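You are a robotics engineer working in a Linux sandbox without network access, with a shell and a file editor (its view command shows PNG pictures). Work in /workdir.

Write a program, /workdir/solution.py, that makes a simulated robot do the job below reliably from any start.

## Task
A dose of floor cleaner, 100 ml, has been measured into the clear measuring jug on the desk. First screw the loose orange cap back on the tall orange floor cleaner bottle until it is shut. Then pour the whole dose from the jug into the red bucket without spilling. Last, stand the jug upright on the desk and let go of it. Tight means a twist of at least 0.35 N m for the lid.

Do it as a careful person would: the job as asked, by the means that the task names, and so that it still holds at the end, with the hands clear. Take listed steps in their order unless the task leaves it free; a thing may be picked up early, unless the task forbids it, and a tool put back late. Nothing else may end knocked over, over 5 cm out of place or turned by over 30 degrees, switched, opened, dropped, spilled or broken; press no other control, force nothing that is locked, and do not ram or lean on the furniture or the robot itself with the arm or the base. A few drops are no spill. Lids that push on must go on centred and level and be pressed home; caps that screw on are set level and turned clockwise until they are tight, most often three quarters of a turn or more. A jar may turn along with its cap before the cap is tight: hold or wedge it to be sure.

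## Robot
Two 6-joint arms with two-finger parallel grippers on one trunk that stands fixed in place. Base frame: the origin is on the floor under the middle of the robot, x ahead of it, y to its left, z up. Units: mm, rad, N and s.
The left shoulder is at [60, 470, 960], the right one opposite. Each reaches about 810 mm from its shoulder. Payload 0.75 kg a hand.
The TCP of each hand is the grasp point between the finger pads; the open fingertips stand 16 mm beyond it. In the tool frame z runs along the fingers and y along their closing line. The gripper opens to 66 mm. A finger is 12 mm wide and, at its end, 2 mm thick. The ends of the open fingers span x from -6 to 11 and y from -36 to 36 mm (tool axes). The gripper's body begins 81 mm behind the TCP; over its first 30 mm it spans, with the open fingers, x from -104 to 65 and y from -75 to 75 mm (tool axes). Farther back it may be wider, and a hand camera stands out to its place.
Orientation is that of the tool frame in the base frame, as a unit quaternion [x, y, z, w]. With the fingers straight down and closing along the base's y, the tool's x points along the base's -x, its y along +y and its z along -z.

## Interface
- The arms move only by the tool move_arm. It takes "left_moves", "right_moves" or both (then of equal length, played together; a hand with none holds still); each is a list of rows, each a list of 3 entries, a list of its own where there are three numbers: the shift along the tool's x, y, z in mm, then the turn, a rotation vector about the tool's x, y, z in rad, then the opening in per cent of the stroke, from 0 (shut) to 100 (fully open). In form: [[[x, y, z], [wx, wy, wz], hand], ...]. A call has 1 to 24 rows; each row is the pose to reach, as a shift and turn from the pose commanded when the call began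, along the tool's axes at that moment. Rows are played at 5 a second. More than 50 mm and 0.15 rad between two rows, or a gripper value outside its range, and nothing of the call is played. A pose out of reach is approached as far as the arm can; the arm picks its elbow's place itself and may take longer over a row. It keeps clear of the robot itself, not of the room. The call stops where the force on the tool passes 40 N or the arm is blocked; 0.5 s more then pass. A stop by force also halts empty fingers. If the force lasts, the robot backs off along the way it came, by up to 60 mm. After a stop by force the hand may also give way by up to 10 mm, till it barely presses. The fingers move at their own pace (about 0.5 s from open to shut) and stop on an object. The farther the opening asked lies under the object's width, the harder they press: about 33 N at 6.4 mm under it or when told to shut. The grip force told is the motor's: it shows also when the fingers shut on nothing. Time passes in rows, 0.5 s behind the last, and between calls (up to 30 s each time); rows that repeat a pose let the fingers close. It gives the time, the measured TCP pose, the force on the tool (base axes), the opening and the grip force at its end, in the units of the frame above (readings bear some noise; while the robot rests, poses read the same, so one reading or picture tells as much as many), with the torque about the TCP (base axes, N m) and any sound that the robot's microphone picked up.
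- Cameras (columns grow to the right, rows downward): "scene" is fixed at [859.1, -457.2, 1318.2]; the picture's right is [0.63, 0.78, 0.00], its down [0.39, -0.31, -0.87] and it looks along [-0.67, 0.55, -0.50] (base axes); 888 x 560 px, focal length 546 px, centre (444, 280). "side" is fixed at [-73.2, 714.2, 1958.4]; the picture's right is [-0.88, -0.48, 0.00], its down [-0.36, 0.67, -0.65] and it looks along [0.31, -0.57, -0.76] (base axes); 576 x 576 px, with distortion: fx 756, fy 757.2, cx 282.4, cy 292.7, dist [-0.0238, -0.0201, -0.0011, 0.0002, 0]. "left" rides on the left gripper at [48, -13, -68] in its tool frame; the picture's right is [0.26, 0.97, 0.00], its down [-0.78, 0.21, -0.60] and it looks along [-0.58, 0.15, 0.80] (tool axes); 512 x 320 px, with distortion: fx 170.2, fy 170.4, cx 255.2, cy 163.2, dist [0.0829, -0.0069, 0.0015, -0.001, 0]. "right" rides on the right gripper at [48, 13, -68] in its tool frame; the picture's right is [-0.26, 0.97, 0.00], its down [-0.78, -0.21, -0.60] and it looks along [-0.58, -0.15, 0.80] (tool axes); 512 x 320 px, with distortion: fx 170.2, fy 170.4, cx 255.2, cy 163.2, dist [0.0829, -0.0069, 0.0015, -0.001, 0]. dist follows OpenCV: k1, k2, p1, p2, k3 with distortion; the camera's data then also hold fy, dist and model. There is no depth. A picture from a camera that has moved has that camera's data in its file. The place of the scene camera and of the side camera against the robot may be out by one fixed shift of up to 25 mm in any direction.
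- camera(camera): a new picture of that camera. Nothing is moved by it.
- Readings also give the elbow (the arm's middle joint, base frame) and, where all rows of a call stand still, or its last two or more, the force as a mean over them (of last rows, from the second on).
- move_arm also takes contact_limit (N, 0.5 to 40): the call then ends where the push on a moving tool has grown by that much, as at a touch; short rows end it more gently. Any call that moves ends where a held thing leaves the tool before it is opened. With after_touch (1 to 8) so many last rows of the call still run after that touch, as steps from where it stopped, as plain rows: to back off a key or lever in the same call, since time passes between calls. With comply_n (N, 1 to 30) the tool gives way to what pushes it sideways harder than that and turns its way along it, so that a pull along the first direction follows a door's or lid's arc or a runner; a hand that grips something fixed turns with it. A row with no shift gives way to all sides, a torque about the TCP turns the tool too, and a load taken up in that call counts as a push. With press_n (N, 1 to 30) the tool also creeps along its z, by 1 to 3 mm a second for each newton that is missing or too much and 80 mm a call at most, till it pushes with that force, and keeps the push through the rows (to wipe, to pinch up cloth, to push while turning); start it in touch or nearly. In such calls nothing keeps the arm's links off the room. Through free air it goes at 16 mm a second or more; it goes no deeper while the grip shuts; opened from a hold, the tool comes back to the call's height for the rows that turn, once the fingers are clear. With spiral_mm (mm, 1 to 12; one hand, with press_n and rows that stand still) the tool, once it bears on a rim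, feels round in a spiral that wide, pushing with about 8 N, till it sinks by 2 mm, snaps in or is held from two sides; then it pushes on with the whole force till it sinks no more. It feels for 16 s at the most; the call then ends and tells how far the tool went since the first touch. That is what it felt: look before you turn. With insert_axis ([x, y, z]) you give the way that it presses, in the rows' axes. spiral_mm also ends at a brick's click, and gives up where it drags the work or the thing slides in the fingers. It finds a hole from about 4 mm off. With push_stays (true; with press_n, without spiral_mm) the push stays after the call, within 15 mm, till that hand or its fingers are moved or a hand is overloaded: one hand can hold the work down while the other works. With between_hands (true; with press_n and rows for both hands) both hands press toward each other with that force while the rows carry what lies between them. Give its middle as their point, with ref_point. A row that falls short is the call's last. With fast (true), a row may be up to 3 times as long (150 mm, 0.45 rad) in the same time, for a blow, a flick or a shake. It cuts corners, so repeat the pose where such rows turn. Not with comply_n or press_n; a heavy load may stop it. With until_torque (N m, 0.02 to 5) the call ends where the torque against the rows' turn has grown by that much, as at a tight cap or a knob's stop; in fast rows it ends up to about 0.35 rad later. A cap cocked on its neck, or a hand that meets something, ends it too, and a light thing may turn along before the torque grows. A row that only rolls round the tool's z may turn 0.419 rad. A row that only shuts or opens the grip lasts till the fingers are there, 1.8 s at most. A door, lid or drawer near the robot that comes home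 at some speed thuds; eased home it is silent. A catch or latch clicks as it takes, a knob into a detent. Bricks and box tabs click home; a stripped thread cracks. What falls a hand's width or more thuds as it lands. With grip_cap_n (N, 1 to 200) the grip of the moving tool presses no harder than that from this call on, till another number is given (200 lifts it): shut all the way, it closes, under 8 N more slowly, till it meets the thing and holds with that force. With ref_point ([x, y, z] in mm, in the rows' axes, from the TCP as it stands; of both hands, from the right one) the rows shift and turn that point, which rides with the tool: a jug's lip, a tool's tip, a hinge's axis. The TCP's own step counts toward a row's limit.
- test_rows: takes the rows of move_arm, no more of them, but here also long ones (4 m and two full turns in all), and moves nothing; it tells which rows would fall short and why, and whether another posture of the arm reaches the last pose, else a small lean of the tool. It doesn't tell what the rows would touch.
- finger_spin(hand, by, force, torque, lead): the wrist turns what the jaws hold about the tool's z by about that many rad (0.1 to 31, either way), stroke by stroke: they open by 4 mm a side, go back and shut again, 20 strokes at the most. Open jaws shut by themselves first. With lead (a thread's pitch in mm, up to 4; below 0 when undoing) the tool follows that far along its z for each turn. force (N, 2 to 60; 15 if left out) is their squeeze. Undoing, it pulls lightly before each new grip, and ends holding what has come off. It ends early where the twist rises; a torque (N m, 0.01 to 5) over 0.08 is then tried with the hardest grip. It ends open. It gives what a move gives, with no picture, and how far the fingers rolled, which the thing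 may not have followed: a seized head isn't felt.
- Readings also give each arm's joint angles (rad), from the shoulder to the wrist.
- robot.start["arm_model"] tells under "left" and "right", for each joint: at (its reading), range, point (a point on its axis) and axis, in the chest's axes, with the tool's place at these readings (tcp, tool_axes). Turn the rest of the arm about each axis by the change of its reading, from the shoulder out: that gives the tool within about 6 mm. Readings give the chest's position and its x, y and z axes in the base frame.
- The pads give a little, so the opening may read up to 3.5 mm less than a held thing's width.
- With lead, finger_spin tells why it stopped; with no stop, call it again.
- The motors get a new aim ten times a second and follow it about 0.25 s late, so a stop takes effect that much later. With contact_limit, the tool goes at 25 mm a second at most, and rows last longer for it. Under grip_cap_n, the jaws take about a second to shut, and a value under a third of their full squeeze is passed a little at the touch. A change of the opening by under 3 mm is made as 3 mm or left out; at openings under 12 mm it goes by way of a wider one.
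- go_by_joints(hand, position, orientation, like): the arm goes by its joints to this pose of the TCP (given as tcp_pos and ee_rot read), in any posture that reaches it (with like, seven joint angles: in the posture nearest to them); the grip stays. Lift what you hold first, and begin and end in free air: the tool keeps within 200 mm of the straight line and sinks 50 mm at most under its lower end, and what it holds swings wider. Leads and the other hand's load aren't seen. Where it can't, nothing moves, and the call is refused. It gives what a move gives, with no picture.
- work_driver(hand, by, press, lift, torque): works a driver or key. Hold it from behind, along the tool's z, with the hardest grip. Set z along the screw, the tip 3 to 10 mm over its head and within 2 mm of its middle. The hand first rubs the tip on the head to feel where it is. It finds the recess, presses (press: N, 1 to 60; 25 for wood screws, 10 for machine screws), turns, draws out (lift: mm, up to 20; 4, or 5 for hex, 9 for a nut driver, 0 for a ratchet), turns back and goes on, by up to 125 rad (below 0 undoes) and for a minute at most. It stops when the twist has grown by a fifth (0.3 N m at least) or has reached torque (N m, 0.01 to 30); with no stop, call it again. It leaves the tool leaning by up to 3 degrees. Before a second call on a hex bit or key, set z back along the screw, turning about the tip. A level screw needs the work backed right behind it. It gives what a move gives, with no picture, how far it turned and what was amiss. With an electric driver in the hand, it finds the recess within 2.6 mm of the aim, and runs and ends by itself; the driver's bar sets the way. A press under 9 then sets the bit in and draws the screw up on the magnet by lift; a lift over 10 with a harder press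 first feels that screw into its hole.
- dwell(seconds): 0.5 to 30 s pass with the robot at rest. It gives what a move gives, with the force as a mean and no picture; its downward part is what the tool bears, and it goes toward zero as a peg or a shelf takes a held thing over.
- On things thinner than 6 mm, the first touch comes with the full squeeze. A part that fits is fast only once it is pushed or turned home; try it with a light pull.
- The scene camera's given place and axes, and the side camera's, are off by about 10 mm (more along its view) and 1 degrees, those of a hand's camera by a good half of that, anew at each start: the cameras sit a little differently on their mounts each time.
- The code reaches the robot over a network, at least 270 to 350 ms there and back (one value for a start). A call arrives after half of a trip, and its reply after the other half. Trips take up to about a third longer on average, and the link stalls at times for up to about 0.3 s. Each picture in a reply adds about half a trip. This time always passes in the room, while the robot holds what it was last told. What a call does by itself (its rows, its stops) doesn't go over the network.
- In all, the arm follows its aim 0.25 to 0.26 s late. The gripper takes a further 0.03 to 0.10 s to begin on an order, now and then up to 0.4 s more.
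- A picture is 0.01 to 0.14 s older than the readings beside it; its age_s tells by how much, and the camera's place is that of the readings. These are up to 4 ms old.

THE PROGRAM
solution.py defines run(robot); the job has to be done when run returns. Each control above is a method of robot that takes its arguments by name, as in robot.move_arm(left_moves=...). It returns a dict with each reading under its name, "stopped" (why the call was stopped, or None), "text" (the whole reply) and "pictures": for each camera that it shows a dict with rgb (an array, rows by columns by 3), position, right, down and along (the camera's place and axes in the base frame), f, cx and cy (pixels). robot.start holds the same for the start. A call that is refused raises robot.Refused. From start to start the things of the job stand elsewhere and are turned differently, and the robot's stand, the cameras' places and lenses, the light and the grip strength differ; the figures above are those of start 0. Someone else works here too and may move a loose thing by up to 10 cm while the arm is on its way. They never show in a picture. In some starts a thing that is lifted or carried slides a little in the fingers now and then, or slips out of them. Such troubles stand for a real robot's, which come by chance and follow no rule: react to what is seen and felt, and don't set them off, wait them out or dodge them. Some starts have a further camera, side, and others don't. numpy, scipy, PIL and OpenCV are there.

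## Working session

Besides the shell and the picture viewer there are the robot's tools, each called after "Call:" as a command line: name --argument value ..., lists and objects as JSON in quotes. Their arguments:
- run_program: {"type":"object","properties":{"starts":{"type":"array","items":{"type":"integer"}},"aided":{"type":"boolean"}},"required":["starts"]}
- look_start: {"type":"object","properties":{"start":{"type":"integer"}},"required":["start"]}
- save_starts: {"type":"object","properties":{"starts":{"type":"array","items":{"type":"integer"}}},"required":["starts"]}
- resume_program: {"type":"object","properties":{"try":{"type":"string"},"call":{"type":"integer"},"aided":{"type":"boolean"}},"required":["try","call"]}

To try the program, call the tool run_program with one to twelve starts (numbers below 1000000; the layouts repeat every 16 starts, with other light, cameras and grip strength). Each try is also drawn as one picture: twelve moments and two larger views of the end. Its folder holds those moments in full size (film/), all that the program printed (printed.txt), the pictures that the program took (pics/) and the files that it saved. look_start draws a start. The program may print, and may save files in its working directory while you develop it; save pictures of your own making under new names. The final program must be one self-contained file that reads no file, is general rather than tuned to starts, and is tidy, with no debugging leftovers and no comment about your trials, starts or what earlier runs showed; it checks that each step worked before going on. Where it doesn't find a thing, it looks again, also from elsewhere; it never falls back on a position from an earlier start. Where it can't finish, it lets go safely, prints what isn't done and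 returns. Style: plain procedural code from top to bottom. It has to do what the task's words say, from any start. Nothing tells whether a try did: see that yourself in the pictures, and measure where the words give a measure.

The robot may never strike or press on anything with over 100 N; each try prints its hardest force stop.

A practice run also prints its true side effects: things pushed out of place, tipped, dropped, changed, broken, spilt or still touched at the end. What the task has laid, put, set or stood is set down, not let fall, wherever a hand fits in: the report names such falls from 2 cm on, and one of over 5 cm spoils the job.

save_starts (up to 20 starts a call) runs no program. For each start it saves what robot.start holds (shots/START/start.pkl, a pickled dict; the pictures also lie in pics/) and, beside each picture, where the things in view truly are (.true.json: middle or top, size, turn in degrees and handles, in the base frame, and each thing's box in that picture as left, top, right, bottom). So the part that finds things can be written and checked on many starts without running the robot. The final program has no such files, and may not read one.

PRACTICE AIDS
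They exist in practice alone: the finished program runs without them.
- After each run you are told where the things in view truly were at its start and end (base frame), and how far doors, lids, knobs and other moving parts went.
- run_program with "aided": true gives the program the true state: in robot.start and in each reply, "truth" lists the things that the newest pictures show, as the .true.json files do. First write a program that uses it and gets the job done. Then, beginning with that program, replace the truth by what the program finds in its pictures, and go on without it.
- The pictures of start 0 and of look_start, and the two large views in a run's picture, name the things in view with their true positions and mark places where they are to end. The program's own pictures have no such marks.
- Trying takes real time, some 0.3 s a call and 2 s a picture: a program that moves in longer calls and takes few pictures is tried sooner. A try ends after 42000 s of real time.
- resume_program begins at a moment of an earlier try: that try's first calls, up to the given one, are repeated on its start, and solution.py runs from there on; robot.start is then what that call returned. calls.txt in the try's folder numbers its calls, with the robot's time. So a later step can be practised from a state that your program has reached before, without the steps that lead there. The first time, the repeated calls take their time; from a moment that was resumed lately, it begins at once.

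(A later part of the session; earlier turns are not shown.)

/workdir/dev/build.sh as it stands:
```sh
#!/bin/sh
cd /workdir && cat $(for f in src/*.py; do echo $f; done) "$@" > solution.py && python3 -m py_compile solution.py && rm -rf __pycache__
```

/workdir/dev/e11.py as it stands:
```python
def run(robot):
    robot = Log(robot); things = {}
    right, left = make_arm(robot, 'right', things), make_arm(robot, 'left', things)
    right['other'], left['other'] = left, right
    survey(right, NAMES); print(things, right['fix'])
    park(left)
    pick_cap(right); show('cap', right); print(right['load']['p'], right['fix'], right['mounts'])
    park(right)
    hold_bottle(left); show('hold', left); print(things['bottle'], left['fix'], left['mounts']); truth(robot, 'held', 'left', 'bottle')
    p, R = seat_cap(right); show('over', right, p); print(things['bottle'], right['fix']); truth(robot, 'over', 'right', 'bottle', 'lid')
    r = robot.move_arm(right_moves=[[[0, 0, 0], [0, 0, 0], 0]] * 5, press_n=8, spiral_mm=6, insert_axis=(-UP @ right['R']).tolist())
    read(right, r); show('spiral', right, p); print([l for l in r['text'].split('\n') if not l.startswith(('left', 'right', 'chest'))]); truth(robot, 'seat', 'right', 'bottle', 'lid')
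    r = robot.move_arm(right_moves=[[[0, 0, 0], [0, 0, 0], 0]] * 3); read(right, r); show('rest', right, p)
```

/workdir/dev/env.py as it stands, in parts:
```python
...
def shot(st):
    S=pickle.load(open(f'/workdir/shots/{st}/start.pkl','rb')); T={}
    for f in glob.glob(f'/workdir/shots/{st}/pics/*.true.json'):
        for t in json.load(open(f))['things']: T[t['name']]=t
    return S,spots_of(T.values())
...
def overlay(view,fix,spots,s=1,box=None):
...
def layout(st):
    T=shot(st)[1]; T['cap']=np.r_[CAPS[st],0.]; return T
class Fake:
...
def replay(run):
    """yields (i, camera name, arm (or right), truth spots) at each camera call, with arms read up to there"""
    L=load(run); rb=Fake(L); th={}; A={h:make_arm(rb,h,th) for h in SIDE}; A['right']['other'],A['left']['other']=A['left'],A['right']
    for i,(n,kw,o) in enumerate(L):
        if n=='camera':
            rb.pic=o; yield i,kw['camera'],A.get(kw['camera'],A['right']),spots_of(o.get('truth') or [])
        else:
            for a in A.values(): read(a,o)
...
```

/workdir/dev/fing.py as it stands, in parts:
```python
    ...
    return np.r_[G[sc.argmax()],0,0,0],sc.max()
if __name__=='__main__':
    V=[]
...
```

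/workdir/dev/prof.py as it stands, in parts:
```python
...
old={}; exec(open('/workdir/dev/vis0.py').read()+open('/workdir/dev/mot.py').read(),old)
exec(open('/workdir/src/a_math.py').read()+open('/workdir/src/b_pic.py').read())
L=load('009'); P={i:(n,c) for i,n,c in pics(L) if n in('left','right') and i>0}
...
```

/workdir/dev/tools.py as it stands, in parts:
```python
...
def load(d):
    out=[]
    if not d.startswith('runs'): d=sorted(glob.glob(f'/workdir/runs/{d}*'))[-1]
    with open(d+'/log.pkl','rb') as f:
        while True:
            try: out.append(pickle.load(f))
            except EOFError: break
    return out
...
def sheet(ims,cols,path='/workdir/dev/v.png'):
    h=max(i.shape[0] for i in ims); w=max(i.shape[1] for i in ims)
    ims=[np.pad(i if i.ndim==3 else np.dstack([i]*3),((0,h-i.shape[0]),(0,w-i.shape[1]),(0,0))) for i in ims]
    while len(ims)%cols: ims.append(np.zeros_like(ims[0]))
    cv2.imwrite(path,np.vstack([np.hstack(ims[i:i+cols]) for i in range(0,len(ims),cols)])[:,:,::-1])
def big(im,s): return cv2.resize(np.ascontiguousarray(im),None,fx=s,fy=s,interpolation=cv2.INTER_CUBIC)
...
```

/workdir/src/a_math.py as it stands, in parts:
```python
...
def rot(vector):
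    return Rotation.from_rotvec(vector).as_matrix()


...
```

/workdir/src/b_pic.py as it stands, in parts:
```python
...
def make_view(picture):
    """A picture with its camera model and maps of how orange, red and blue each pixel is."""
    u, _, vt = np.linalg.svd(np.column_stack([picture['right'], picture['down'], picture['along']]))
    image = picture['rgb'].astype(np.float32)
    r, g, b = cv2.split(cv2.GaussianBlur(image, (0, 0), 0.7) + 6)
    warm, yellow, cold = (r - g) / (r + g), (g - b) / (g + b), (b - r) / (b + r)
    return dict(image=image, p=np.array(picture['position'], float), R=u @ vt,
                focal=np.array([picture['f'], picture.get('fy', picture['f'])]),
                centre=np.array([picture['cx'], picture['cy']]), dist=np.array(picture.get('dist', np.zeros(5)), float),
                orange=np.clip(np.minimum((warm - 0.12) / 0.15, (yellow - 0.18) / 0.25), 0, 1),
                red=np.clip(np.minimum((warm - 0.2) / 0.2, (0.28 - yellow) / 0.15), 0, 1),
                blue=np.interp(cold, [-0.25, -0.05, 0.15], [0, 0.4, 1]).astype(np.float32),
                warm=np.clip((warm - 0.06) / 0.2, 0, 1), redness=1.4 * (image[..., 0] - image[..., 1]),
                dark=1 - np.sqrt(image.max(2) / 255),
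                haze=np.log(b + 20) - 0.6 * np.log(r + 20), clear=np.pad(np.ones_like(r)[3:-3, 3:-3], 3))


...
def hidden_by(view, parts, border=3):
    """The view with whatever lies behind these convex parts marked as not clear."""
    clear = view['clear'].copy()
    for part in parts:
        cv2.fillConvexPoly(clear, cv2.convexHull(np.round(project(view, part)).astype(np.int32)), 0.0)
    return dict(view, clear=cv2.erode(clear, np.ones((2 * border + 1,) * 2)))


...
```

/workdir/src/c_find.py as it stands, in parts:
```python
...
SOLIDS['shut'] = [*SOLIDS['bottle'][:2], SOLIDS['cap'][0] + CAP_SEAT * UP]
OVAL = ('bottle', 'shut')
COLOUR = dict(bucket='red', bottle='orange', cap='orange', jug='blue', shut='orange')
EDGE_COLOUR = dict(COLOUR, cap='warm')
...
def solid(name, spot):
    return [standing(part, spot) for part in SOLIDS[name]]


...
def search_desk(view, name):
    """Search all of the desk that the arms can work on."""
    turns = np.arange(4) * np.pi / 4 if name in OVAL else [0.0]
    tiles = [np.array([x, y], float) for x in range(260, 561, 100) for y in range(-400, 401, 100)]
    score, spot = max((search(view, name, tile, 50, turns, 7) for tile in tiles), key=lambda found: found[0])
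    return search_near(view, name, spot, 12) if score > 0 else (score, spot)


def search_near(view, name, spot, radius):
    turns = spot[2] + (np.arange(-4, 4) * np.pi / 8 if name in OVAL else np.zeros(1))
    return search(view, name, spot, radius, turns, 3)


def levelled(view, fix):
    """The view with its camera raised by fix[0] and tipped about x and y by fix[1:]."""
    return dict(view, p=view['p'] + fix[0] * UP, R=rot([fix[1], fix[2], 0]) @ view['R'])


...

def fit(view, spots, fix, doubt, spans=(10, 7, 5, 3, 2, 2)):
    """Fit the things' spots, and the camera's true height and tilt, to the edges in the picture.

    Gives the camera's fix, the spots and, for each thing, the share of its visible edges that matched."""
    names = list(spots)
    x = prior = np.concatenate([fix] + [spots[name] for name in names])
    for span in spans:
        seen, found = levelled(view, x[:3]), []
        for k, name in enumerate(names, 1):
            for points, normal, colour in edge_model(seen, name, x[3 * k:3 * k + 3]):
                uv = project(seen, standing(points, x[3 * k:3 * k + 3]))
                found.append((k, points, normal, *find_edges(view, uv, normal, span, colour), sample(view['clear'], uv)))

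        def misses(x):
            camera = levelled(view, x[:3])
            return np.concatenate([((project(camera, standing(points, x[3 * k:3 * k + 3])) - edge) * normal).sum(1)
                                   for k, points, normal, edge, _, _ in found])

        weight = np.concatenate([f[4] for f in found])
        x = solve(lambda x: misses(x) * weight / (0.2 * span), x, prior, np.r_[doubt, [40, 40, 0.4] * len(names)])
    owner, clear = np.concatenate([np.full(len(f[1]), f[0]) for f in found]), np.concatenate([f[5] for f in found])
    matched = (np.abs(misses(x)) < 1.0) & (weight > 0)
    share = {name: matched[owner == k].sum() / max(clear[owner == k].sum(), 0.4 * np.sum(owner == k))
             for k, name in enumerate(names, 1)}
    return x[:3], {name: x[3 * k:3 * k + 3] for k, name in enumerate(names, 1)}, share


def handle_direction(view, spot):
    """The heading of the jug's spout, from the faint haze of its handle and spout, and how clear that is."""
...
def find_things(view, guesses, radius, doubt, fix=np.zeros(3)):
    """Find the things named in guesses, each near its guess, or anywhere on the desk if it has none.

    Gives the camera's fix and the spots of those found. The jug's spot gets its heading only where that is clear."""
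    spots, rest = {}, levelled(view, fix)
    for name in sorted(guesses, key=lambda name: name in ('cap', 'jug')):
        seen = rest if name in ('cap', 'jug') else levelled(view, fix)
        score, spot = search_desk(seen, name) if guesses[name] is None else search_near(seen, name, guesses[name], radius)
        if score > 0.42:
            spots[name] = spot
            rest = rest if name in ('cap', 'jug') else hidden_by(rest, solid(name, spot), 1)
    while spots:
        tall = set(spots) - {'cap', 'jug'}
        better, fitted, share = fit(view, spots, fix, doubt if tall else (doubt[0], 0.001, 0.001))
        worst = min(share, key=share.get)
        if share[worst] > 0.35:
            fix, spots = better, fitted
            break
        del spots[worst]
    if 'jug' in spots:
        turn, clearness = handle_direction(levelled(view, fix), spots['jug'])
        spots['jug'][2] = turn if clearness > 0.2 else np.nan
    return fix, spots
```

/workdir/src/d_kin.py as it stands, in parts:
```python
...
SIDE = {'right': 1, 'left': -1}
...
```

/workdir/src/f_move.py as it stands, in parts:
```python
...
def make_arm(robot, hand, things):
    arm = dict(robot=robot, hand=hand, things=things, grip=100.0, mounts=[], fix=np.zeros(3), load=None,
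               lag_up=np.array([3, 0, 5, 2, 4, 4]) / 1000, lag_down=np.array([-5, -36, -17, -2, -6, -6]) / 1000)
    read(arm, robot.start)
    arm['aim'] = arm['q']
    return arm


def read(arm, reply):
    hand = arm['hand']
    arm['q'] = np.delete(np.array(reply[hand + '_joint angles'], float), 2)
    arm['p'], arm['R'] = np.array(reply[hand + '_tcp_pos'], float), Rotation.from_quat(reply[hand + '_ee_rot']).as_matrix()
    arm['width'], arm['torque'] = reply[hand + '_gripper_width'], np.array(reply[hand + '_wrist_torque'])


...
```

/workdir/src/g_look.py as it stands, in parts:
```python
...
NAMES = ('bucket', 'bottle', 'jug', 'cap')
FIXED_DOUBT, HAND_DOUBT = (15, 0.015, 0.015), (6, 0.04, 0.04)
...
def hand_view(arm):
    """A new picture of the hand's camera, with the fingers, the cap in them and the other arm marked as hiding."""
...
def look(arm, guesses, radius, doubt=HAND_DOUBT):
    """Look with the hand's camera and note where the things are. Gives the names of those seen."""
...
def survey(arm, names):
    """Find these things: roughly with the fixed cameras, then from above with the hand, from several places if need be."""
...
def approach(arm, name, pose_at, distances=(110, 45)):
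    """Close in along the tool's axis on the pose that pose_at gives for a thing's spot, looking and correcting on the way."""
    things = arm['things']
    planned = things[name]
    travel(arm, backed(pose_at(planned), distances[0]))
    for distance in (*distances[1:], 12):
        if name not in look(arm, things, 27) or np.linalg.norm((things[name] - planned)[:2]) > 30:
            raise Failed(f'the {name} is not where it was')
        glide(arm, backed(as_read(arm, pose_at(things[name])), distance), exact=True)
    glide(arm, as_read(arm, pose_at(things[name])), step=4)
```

View /workdir/dev/v.png

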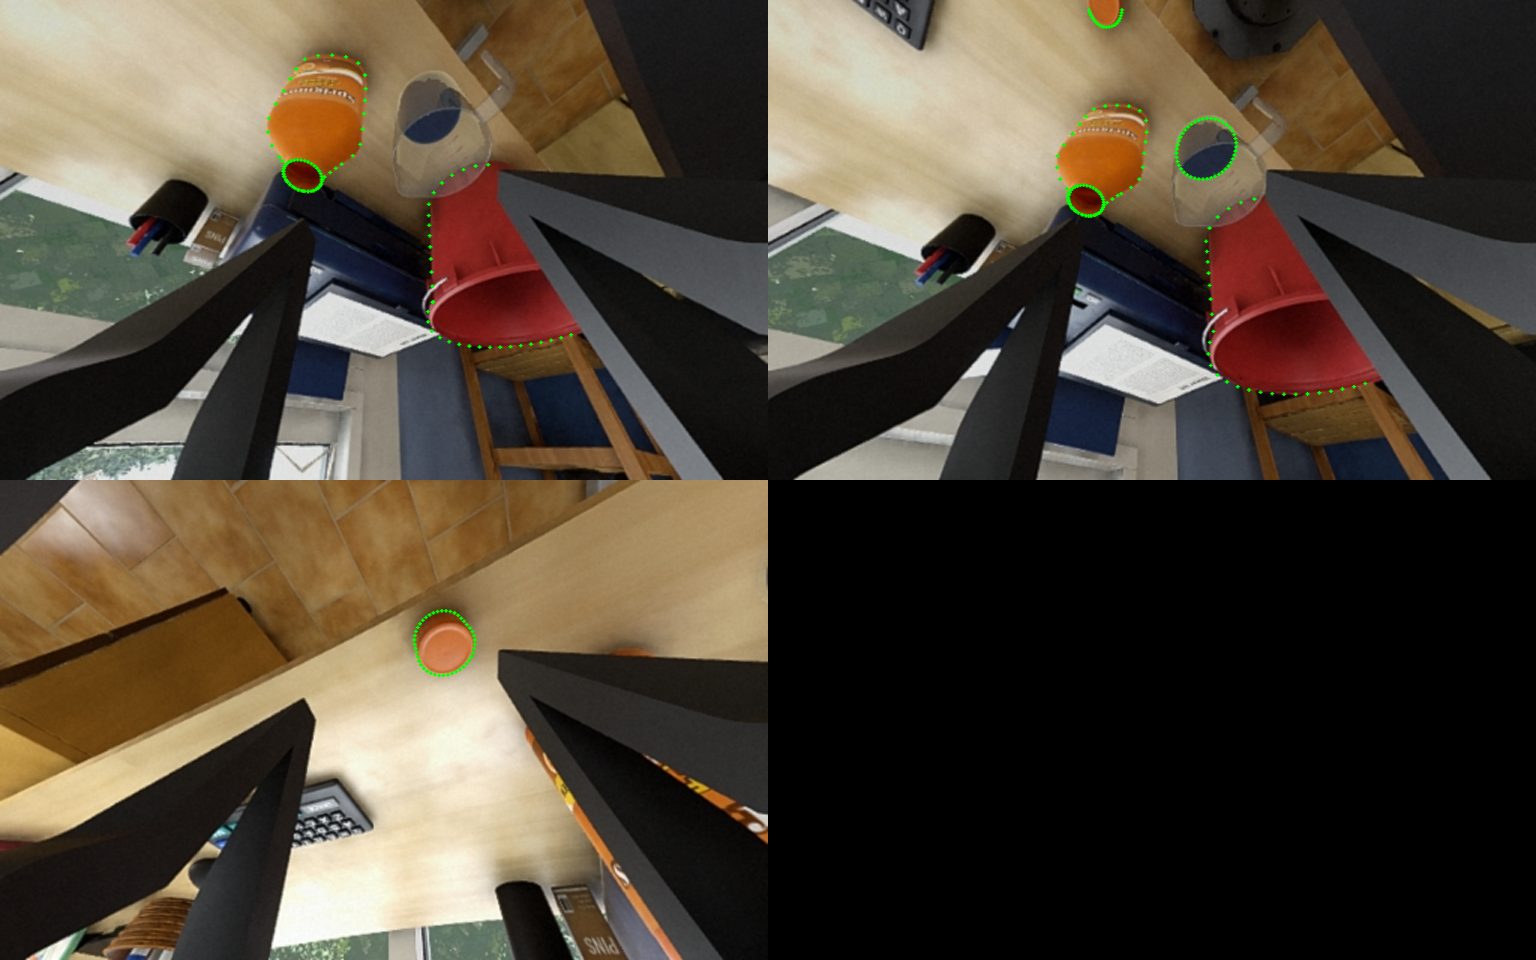

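```bash
cd /workdir && cat >> dev/env.py <<'E'

class Replayer:
    """a robot that answers with the logged replies, in order"""
    class Refused(Exception): pass
    def __init__(s,run): s.L=load(run); s.start=s.L[0][2]; s.n=0; s.last=s.start
    def __getattr__(s,name):
        def call(**kw):
            s.n+=1
            if s.n>=len(s.L) or s.L[s.n][0]!=name: raise StopIteration(f'diverged at {s.n} {name}')
            return s.L[s.n][2]
        return call
E
cat > /tmp/r.py <<'E'
exec(open('/workdir/dev/env.py').read())
rb=Replayer('014'); things={}
right,left=make_arm(rb,'right',things),make_arm(rb,'left',things); right['other'],left['other']=left,right
ims=[]
_ft=find_things
def find_things(view,guesses,radius,doubt,fix=np.zeros(3)):
    f,s=_ft(view,guesses,radius,doubt,fix); print(rb.n,guesses,'->',f,s); ims.append(overlay(view,f,s,1.5)[:480,:768]); return f,s
survey(right,NAMES)
sheet(ims[2:],2)
E
python3 /tmp/r.py
```

```text
1 {'bucket': None, 'bottle': None, 'jug': None, 'cap': None} -> [-3.1  -0.01 -0.01] {'bucket': array([418.53, 208.51,   0.36]), 'bottle': array([ 422.3 , -146.39,    2.22]), 'jug': array([356.52, -10.45,    nan])}
2 {'bucket': None, 'bottle': None, 'jug': None, 'cap': None} -> [-4.16  0.01  0.01] {'bucket': array([413.5 , 232.33,   0.6 ]), 'bottle': array([ 415.04, -118.92,    2.23]), 'jug': array([353.33,  13.19,   0.04]), 'cap': array([ 313.36, -204.34,   -0.11])}
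4 {'bucket': array([418.53, 208.51,   0.36]), 'bottle': array([ 422.3 , -146.39,    2.22]), 'jug': array([356.52, -10.45,   0.  ]), 'cap': array([ 313.36, -204.34,   -0.11])} -> [-4.66 -0.05 -0.02] {'bucket': array([424.28, 203.92,   0.11]), 'bottle': array([ 415.97, -150.6 ,    2.27])}
6 {'bucket': array([424.28, 203.92,   0.11]), 'bottle': array([ 415.97, -150.6 ,    2.27]), 'jug': None, 'cap': None} -> [ 8.1  -0.08  0.05] {'bottle': array([ 404.7 , -156.94,    2.31]), 'jug': array([326.74, -27.26,    nan]), 'cap': array([ 283.15, -248.41,    0.03])}
```

View /workdir/dev/v.png

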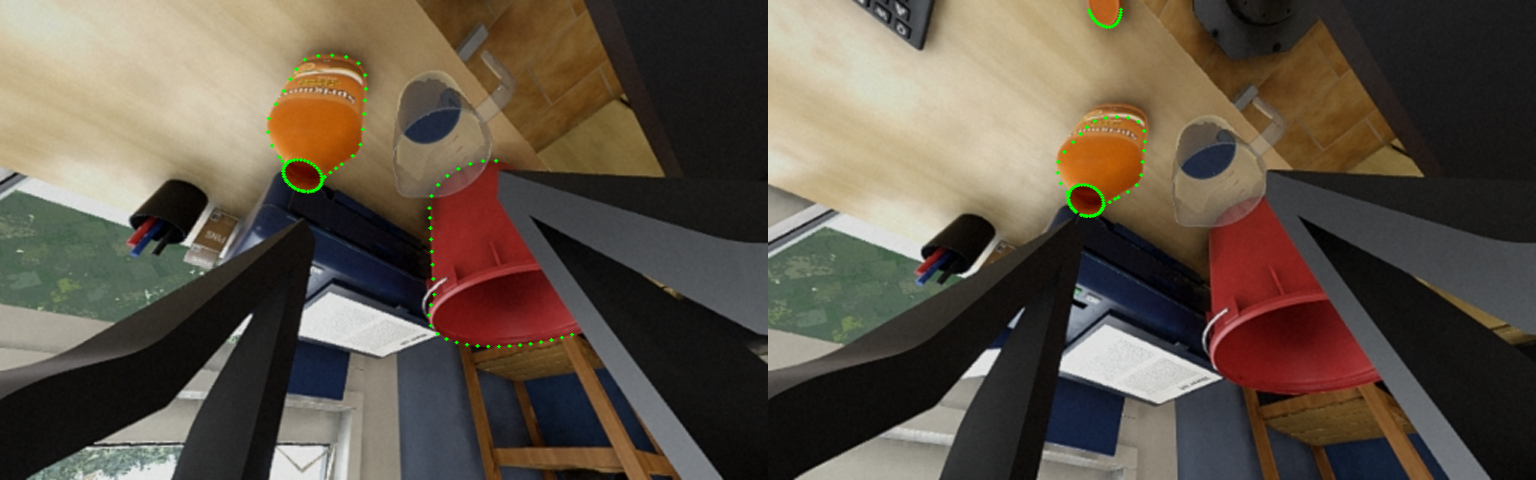

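```bash
cd /workdir && cat > dev/vistest.py <<'E'
exec(open('/workdir/dev/env.py').read())
def dataset():
    D=[]
    for st in range(16):
        S,_=shot(st); rb=Fake([(0,0,S)]); rb.pic=S; th={}
        A={h:make_arm(rb,h,th) for h in SIDE}; A['right']['other'],A['left']['other']=A['left'],A['right']
        D.append((f's{st}',hand_view(A['right']),layout(st)))
    for i,cam,arm,T in replay('014'):
        if cam=='right' and i<8: D.append((f'014.{i}',hand_view(arm),layout(0)))
    return D
if __name__=='__main__':
    rng=np.random.default_rng(0); tot=[]
    for tag,v,T in dataset():
        out=[]; t=time.time()
        for k in range(4):
            w=dict(v,R=rot(rng.normal(0,0.025,3)*[1,1,0]*(k>0))@v['R'])
            G={n:s+np.r_[rng.normal(0,12,2),rng.normal(0,.1)] for n,s in T.items()}
            fix,sp=find_things(w,G,50,HAND_DOUBT)
            e=max([np.linalg.norm((sp[n]-T[n])[:2]) for n in sp],default=np.nan); tot.append((e,len(sp)))
            out.append('%4s %4.0f [%3.0f]'%(''.join({'bucket':'K','bottle':'B','jug':'J','cap':'C'}[n] for n in sp),e,fix[0]))
        print('%-6s'%tag,' | '.join(out),'%.1fs'%((time.time()-t)/4))
    tot=np.array(tot); print('median',np.nanmedian(tot[:,0]),'p90',np.nanpercentile(tot[:,0],90),'found',tot[:,1].mean())
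E
python3 dev/vistest.py
```

```text
s0       BC   32 [ 25] |   BC   13 [ 14] |   BC   33 [ 26] |   BC   33 [ 26] 0.1s
s1        C   19 [  2] |    C   37 [  2] |    C   15 [  2] |    C   36 [  8] 0.1s
s2       BC   27 [  5] |   JC   29 [  3] |    C   22 [  1] |    C   21 [ -2] 0.1s
s3        C   42 [  0] |   BC   16 [ -4] |    C   64 [  2] |    C   43 [  0] 0.1s
s4        C   19 [  3] |    C   21 [ -2] |    C   26 [ -6] |    C   28 [ -1] 0.1s
s5       BC   12 [ -3] |   BC   12 [ -4] |   BC   11 [ -4] |    C   36 [  3] 0.1s
s6       BC   28 [ -5] |   BC   28 [ -5] |   BC   28 [ -5] |   BC   28 [ -5] 0.1s
s7           nan [  0] |   BC   31 [ -2] |    B   30 [ -1] |   BC   30 [ -2] 0.1s
s8        C   35 [ -5] |    C   34 [  2] |    C   34 [  0] |    C   12 [ -0] 0.1s
s9      BJC   47 [ 14] |  BJC   48 [ 15] |  BJC   47 [ 15] |  BJC   19 [  8] 0.1s
s10      BC   16 [ -3] |   BC   16 [ -3] |   BC   17 [ -3] |    C   43 [  6] 0.1s
s11       C   10 [ -4] |    C   15 [-12] |       nan [  0] |    C    7 [ -7] 0.1s
s12       C   10 [ -5] |    C   19 [ -4] |    C   18 [ -6] |    C    5 [ -6] 0.1s
s13     BJC    8 [ 17] |  BJC   26 [  3] |  BJC    8 [ 16] |  BJC    7 [ 16] 0.1s
s14       C   14 [  0] |    C   10 [ -5] |    C   20 [  2] |    C    8 [ -2] 0.1s
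s15      BC   23 [ -3] |    B  129 [-18] |   BC   12 [ -4] |    B   33 [ 35] 0.1s
014.4     B   11 [ -5] |   BK   10 [ -4] |    B   11 [ -5] |    B   11 [ -4] 0.1s
014.6  BKJC    9 [ -4] | BKJC    9 [ -4] | BKJC   13 [ -3] |  BKC   10 [ -4] 0.1s
median 19.653427659715454 p90 42.072970964926974 found 1.6527777777777777
```

```bash
cd /workdir && cat > /tmp/r.py <<'E'
import sys; sys.argv=['x']
__name__='x'
exec(open('/workdir/dev/vistest.py').read())
D=dataset(); ims=[]
for tag,v,T in [D[k] for k in (0,1,3,4,6,8,9,11,15)]:
    fix,sp,share=fit(v,{n:T[n] for n in ('bottle','cap')},np.zeros(3),HAND_DOUBT); print(tag,fix,{n:sp[n]-T[n] for n in sp},share)
    ims.append(overlay(v,fix,sp,1))
sheet(ims,3)
E
python3 /tmp/r.py
```

```text
s0 [ 7.99 -0.04 -0.02] {'bottle': array([ 0.46, -1.44,  0.03]), 'cap': array([ 1.88, -6.47,  0.5 ])} {'bottle': np.float64(0.9668874172185431), 'cap': np.float64(1.0)}
s1 [2.48 0.01 0.03] {'bottle': array([ 7.64, -9.91, -0.09]), 'cap': array([ 4.21, -4.74, -0.28])} {'bottle': np.float64(0.18987341772151897), 'cap': np.float64(1.0)}
s3 [-0.48 -0.02  0.01] {'bottle': array([ 5.56, 36.05, -0.13]), 'cap': array([0., 0., 0.])} {'bottle': np.float64(0.09554140127388534), 'cap': np.float64(0.0)}
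s4 [0.38 0.02 0.03] {'bottle': array([ -6.59, -11.12,   0.01]), 'cap': array([-5.19, -5.11,  0.54])} {'bottle': np.float64(0.28125), 'cap': np.float64(1.0)}
s6 [ 4.61 -0.06  0.06] {'bottle': array([-29.18, -41.57,   1.25]), 'cap': array([  0.58, -29.94,   0.5 ])} {'bottle': np.float64(0.2841170667543571), 'cap': np.float64(0.9888888888888889)}
s8 [ 1.16 -0.03 -0.01] {'bottle': array([37.91, -9.93, -0.04]), 'cap': array([33.47,  2.72, -0.03])} {'bottle': np.float64(0.25), 'cap': np.float64(0.9222222222222223)}
s9 [15.45  0.05  0.05] {'bottle': array([-19.96,  -0.48,  -0.1 ]), 'cap': array([-39.5 ,  -0.21,   0.35])} {'bottle': np.float64(0.8260869565217391), 'cap': np.float64(1.0)}
s11 [-3.68  0.01  0.02] {'bottle': array([-3.96, -0.45, -0.  ]), 'cap': array([-1.54,  0.76, -0.02])} {'bottle': np.float64(0.5414012738853503), 'cap': np.float64(1.0)}
s15 [-15.8    0.15  -0.07] {'bottle': array([ 60.74, 103.42,  -0.33]), 'cap': array([ 51.38, 107.05,   2.42])} {'bottle': np.float64(0.46296296296296297), 'cap': np.float64(0.2111111111111111)}
```

View /workdir/dev/v.png

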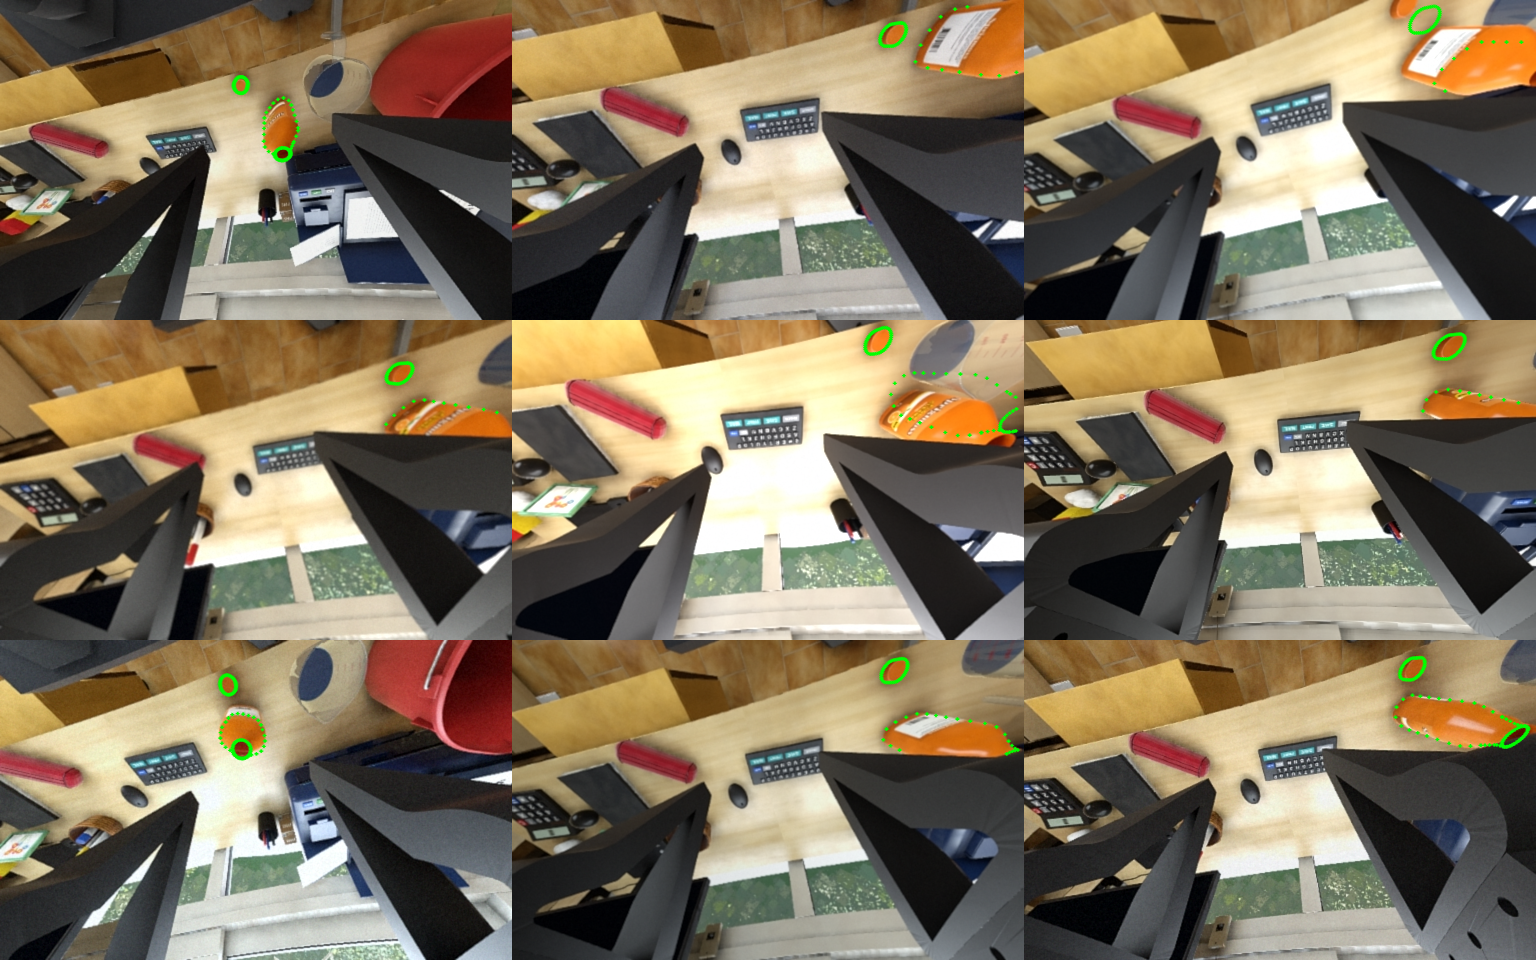

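```bash
cd /workdir && cat > /tmp/r.py <<'E'
exec(open('/workdir/dev/env.py').read())
ims=[]
for i,cam,arm,T in replay('014'):
    if i in (4,6):
        v=hand_view(arm); T=layout(0)
        for n in NAMES: print(i,n,search_near(v,n,T[n],50), search_near(levelled(v,[-4,-.05,-.02]),n,T[n],50))
        fix,sp,share=fit(v,{n:search_near(v,n,T[n],50)[1] for n in NAMES[:3]},np.zeros(3),HAND_DOUBT); print(fix,sp,share)
        box=(160,0,420,250); ims.append(overlay(v,fix,sp,2,box))
        m=np.dstack([v['red'],v['orange'],v['blue']])*255; ims.append(big(m[0:250,160:420].astype(np.uint8),2))
sheet(ims,2)
E
python3 /tmp/r.py
```

```text
4 bucket (np.float32(0.4271736), array([455.  , 259.  ,   1.73])) (np.float32(0.66310984), array([434.  , 208.  ,   1.73]))
4 bottle (np.float32(0.7095343), array([ 411.  , -138.  ,   -0.89])) (np.float32(0.81034046), array([ 414.  , -150.  ,   -0.89]))
4 jug (np.float32(0.40719366), array([351.7 ,  15.  ,   6.28])) (np.float32(0.38523176), array([357.7 , -12.  ,   6.28]))
4 cap (0.0, None) (0.0, None)
[-4.62 -0.05 -0.02] {'bucket': array([427.06, 205.77,   1.73]), 'bottle': array([ 416.  , -150.4 ,   -0.87]), 'jug': array([355.75, -13.34,   6.26])} {'bucket': np.float64(0.640625), 'bottle': np.float64(0.9527027027027027), 'jug': np.float64(0.8555555555555555)}
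6 bucket (np.float32(0.4476391), array([455.  , 259.  ,   1.73])) (np.float32(0.5846761), array([431.  , 223.  ,   1.73]))
6 bottle (np.float32(0.72638774), array([ 414.  , -135.  ,   -0.89])) (np.float32(0.7785924), array([ 417.  , -150.  ,   -0.89]))
6 jug (np.float32(0.4291145), array([351.7 ,  15.  ,   6.28])) (np.float32(0.41168064), array([357.7 , -15.  ,   6.28]))
6 cap (np.float32(0.5657065), array([ 303., -208.,    0.])) (np.float32(0.5727428), array([ 312., -232.,    0.]))
[-4.36 -0.05 -0.01] {'bucket': array([427.27, 206.74,   2.53]), 'bottle': array([ 417.04, -149.69,   -0.87]), 'jug': array([355.52, -13.08,   6.02])} {'bucket': np.float64(0.6557377049180327), 'bottle': np.float64(0.9249103507778587), 'jug': np.float64(0.7888888888888889)}
```

View /workdir/dev/v.png

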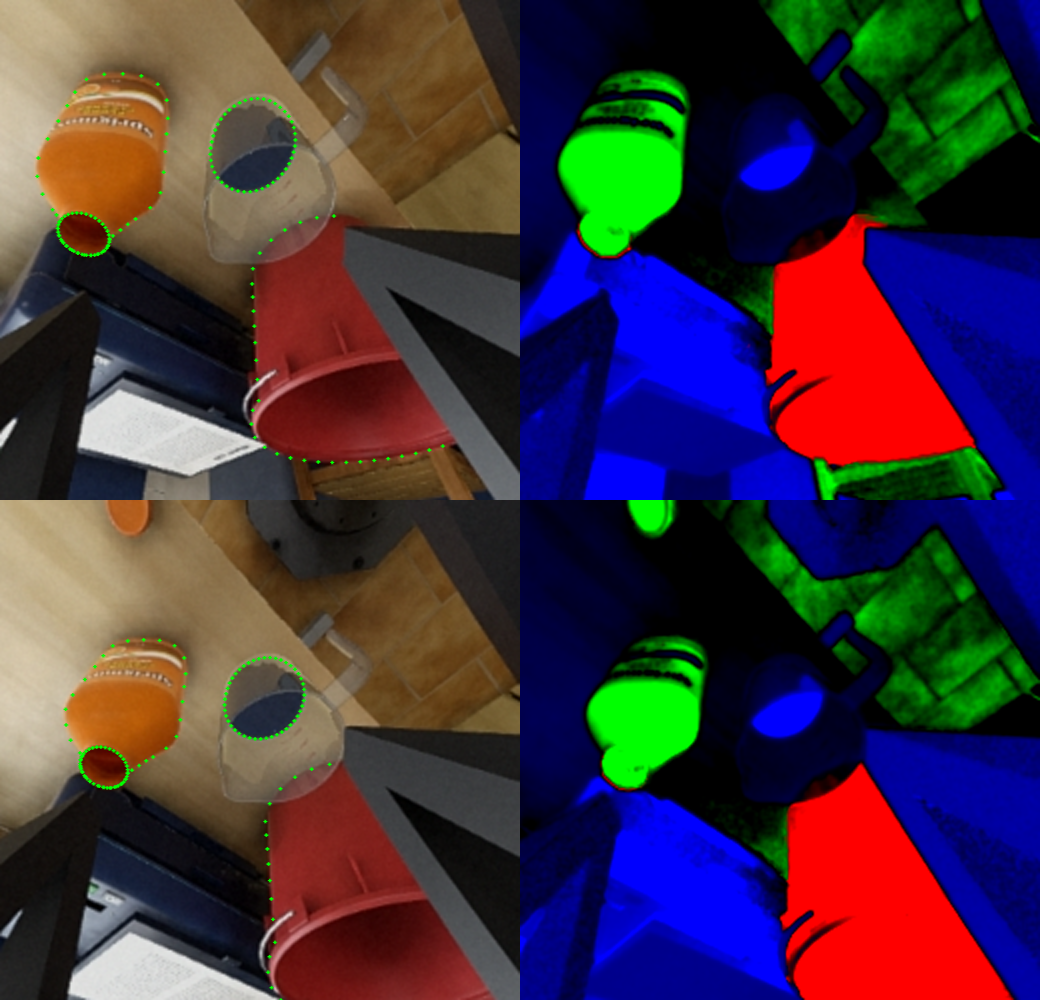

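```bash
cd /workdir && python3 - <<'E'
import re
p='src/b_pic.py'; s=open(p).read()
s=s.replace("""    return dict(image=image, p=""","""    orange = np.clip(np.minimum((warm - 0.12) / 0.15, (yellow - 0.18) / 0.25), 0, 1)
    return dict(image=image, p=""")
s=s.replace("""                orange=np.clip(np.minimum((warm - 0.12) / 0.15, (yellow - 0.18) / 0.25), 0, 1),
""","""                orange=orange, labelled=cv2.morphologyEx(orange, cv2.MORPH_CLOSE, np.ones((7, 7))),
""")
open(p,'w').write(s)
p='src/c_find.py'; s=open(p).read()
s=s.replace("COLOUR = dict(bucket='red', bottle='orange', cap='orange', jug='blue', shut='orange')","COLOUR = dict(bucket='red', bottle='labelled', cap='orange', jug='blue', shut='labelled')")
s=s.replace("OVAL = ('bottle', 'shut')","OVAL, LOW = ('bottle', 'shut'), ('cap', 'jug')")
s=s.replace("def fit(view, spots, fix, doubt, spans=(10, 7, 5, 3, 2, 2)):","def fit(view, spots, fix, doubt, tipped=0.0):")
s=s.replace("""    x = prior = np.concatenate([fix] + [spots[name] for name in names])
    for span in spans:""","""    prior = np.concatenate([fix] + [spots[name] for name in names])
    x = np.r_[fix + tipped, prior[3:]]
    for span in (10, 7, 5, 3, 2, 2):""")
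a=s.index('def find_things')
s=s[:a]+'''def match_things(view, guesses, radius, doubt, fix, tipped):
    """Search and fit the things, starting with the camera's fix tipped by so much. Gives the match, fix and spots."""
    spots, rest = {}, levelled(view, fix + tipped)
    for name in sorted(guesses, key=lambda name: name in LOW):
        seen, guess = rest if name in LOW else levelled(view, fix + tipped), guesses[name]
        score, spot = search_desk(seen, name) if guess is None else search_near(seen, name, guess, radius)
        if score > (0.25 if name == 'jug' and guess is not None else 0.38):
            spots[name] = spot
            rest = rest if name in LOW else hidden_by(rest, solid(name, spot), 1)
    while spots:
        better, fitted, share = fit(view, spots, fix, doubt if set(spots) - set(LOW) else (doubt[0], 0.001, 0.001), tipped)
        worst = min(share, key=share.get)
        if share[worst] > 0.4:
            return sum(share.values()) - 0.02 * np.sum(((better - fix) / doubt) ** 2), better, fitted
        del spots[worst]
        if tipped.any() and not set(spots) - set(LOW):
            break
    return 0.0, fix, {}


def find_things(view, guesses, radius, doubt, fix=np.zeros(3)):
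    """Find the things named in guesses, each near its guess, or anywhere on the desk if it has none.

    Gives the camera's fix and the spots of those found. The jug's spot gets its heading only where that is clear."""
    tips = [(0, 0, 0), (0, 1, 0), (0, -1, 0), (0, 0, 1), (0, 0, -1)] if set(guesses) - set(LOW) and doubt[1] > 0.02 else [(0, 0, 0)]
    _, fix, spots = max((match_things(view, guesses, radius, doubt, fix, 0.05 * np.array(tip)) for tip in tips),
                        key=lambda match: match[0])
    if 'jug' in spots:
        turn, clearness = handle_direction(levelled(view, fix), spots['jug'])
        spots['jug'][2] = turn if clearness > 0.2 else np.nan
    return fix, spots


'''
s=s.replace("""        del spots[worst]
        if tipped.any() and not set(spots) - set(LOW):
            break
""","""        del spots[worst]
""").replace("""    while spots:
        better, fitted, share = fit(view, spots, fix, doubt if set(spots) - set(LOW) else (doubt[0], 0.001, 0.001), tipped)
""","""    while spots:
        tall = set(spots) - set(LOW)
        if tipped.any() and not tall:
            break
        better, fitted, share = fit(view, spots, fix, doubt if tall else (doubt[0], 0.001, 0.001), tipped)
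""")
open(p,'w').write(s)
E
python3 dev/vistest.py | grep -E '^(s0|s9|s13|014|median)'
```

```text
s0      BJC    8 [ 10] |  BJC    8 [ 10] |  BJC    8 [ 10] |  BJC    8 [ 10] 0.6s
s9      BJC    9 [  4] |  BJC    9 [  4] |  BJC    9 [  4] |  BJC    9 [  4] 0.5s
s13     BJC   10 [ 19] |  BJC    8 [ 19] |  BJC    9 [ 19] |  BJC   10 [ 20] 0.6s
014.4   BKJ   10 [ -4] |  BKJ   11 [ -5] |  BKJ   14 [ -4] |  BKJ   10 [ -4] 0.6s
014.6  BKJC    9 [ -4] | BKJC    9 [ -4] | BKJC    9 [ -4] | BKJC    9 [ -4] 0.7s
median 16.84033832479391 p90 34.28443731961485 found 2.361111111111111
```

```bash
cd /workdir && python3 - <<'E'
p='src/g_look.py'; s=open(p).read()
s=s.replace("""    for distance in (*distances[1:], 12):
        if name not in look(arm, things, 27) or""","""    for distance, radius in zip((*distances[1:], 12), (51, 21)):
        if name not in look(arm, things, radius) or""")
open(p,'w').write(s)
E
dev/build.sh dev/log.py dev/e11.py
```

```text
(no output)
```

Call:
run_program --starts '[0]' --aided true

```text
start 0: the program ran to its end; ended at 98 s after 43 calls; force stops 0; side effects: floor cleaner is still touched; floor cleaner/cap is still touched; picture: runs/015_start0/film.png
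truly, at the start (base frame, mm): cleaner bottle middle [425.0, -145.0, 854.0], turned -51.0 degrees; measuring jug middle [345.0, -10.0, 802.0], turned 180.0 degrees; bucket middle [421.0, 210.0, 862.0], turned 99.0 degrees; office desk top [400.0, 30.0, 730.0], turned -90.0 degrees; bucket handle middle [544.0, 229.0, 968.0], turned to 93.0 degrees (shut 93.0, open -93.0); printer scan key middle [607.0, -112.0, 922.0], slid to -0.0 (shut 0.0, open 2.0)
truly, at the end (base frame, mm): cleaner bottle middle [423.0, -148.0, 854.0], turned -45.0 degrees; measuring jug middle [345.0, -10.0, 802.0], turned 180.0 degrees; bucket middle [421.0, 210.0, 862.0], turned 99.0 degrees; office desk top [400.0, 30.0, 730.0], turned -90.0 degrees; lid middle [422.0, -149.0, 973.0], turned 15.0 degrees; printer scan key middle [607.0, -112.0, 922.0], slid to -0.0 (shut 0.0, open 2.0); printer copy key middle [607.0, -76.0, 922.0], slid to -0.0 (shut 0.0, open 2.0); printer power key middle [607.0, -40.0, 922.0], slid to -0.0 (shut 0.0, open 2.0); ink hatch middle [696.0, -85.0, 936.0], turned to -0.0 degrees (shut 0.0, open 95.0); ink cartridge middle [705.0, -85.0, 915.0], turned -90.0 degrees; printer output flap middle [586.0, 85.0, 814.0], turned to 0.0 degrees (shut 0.0, open 90.0); keyboard z key middle [465.0, -413.0, 746.0], slid to -0.0 (shut 0.0, open 2.0); keyboard a key middle [484.0, -410.0, 746.0], slid to -0.0 (shut 0.0, open 2.0); keyboard space key middle [438.0, -420.0, 746.0], slid to -0.0 (shut 0.0, open 2.0); keyboard q key middle [504.0, -408.0, 746.0], slid to -0.0 (shut 0.0, open 2.0); keyboard x key middle [464.0, -432.0, 746.0], slid to -0.0 (shut 0.0, open 2.0)
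truly, parts that move: bucket handle turns from 93 (shut) to -93 (open) degrees: 93 at the start, 93 to 93 on the way, 93 at the end; printer scan key slides from 0 (shut) to 2 (open) mm: -0 at the start, -0 to -0 on the way, -0 at the end; printer copy key slides from 0 (shut) to 2 (open) mm: -0 at the start, -0 to -0 on the way, -0 at the end; printer power key slides from 0 (shut) to 2 (open) mm: -0 at the start, -0 to -0 on the way, -0 at the end; ink hatch turns from 0 (shut) to 95 (open) degrees: -0 at the start, -0 to -0 on the way, -0 at the end; keyboard space key slides from 0 (shut) to 2 (open) mm: -0 at the start, -0 to -0 on the way, -0 at the end; keyboard z key slides from 0 (shut) to 2 (open) mm: -0 at the start, -0 to -0 on the way, -0 at the end; keyboard a key slides from 0 (shut) to 2 (open) mm: -0 at the start, -0 to -0 on the way, -0 at the end
{'bucket': array([423.5 , 203.71,   0.67]), 'bottle': array([ 417.74, -154.34,    2.18]), 'jug': array([353.59, -19.68,   0.  ]), 'cap': array([ 309.42, -237.74,    0.12])} [-0.28 -0.07 -0.  ]
cap #16 p [ 318.2 -228.8  847.3] q [ 0.01  0.87 -0.78] F [  0.4  -1.3 -10.3] T [ 0.36 -0.24 -0.03] w 37.7
[ 0.53  0.   21.51] [-6.07 -0.   -0.  ] [(np.float64(0.8166666666666667), array([-0.31, -5.95,  0.66,  0.01,  0.  ,  0.  ])), (np.float64(0.875), array([-0.28, -6.11,  0.94,  0.  , -0.  ,  0.  ])), (np.float64(0.6666666666666666), array([-0.36, -5.93,  0.22,  0.  , -0.  ,  0.  ])), (np.float64(0.6833333333333333), array([-0.36, -6.41,  0.58, -0.  , -0.  ,  0.  ]))]
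hold #31 p [ 428.  -141.6  930.4] q [-1.64  0.88  1.88] F [  2.2 -12.3   1.6] T [ 0.23 -0.02  0.39] w 52.8
[ 423.31 -138.42    3.43] [-6.44 -0.01 -0.09] [(np.float64(0.825), array([ 0.69,  5.02, 13.18,  0.01,  0.  ,  0.04])), (np.float64(0.95), array([ 2.99, -0.77,  6.46,  0.01,  0.  , -0.  ]))]
held cleaner bottle [424.0, -147.0, 854.0] -48.0 0 [730.0, 978.0]
over #39 p [ 0.83  0.25 25.58] q [ 0.04  1.54 -2.65] F [13.7 10.7 17.6] T [-0.29  0.02 -0.04] w 37.7
[ 421.37 -149.65    2.25] [ 1.27 -0.05 -0.01]
over cleaner bottle [424.0, -147.0, 854.0] -48.0 0 [730.0, 978.0]
over lid [424.0, -145.0, 990.0] 14.0 2 [978.0, 1003.0]
  ! 41 ['stopped in row 5 (right hand): it sank and bears again, or is held from two sides; the commanded pose is now the measured one']
spiral #41 p [-1.07 -4.45  8.08] q [ 0.06  1.46 -2.68] F [4.6 5.  5.3] T [-0.64  0.13 -0.01] w 37.7
['t: 96.2', 'the right tool went since the first touch: [-1.9, -4.8, -17.8]', 'stopped in row 5 (right hand): it sank and bears again, or is held from two sides; the commanded pose is now the measured one']
seat cleaner bottle [423.0, -148.0, 854.0] -45.0 1 [730.0, 979.0]
seat lid [422.0, -149.0, 973.0] 15.0 1 [960.0, 985.0]
rest #43 p [-1.17 -4.45  8.08] q [ 0.06  1.46 -2.68] F [4.5 3.9 4.5] T [-0.56  0.16  0.02] w 37.7
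```

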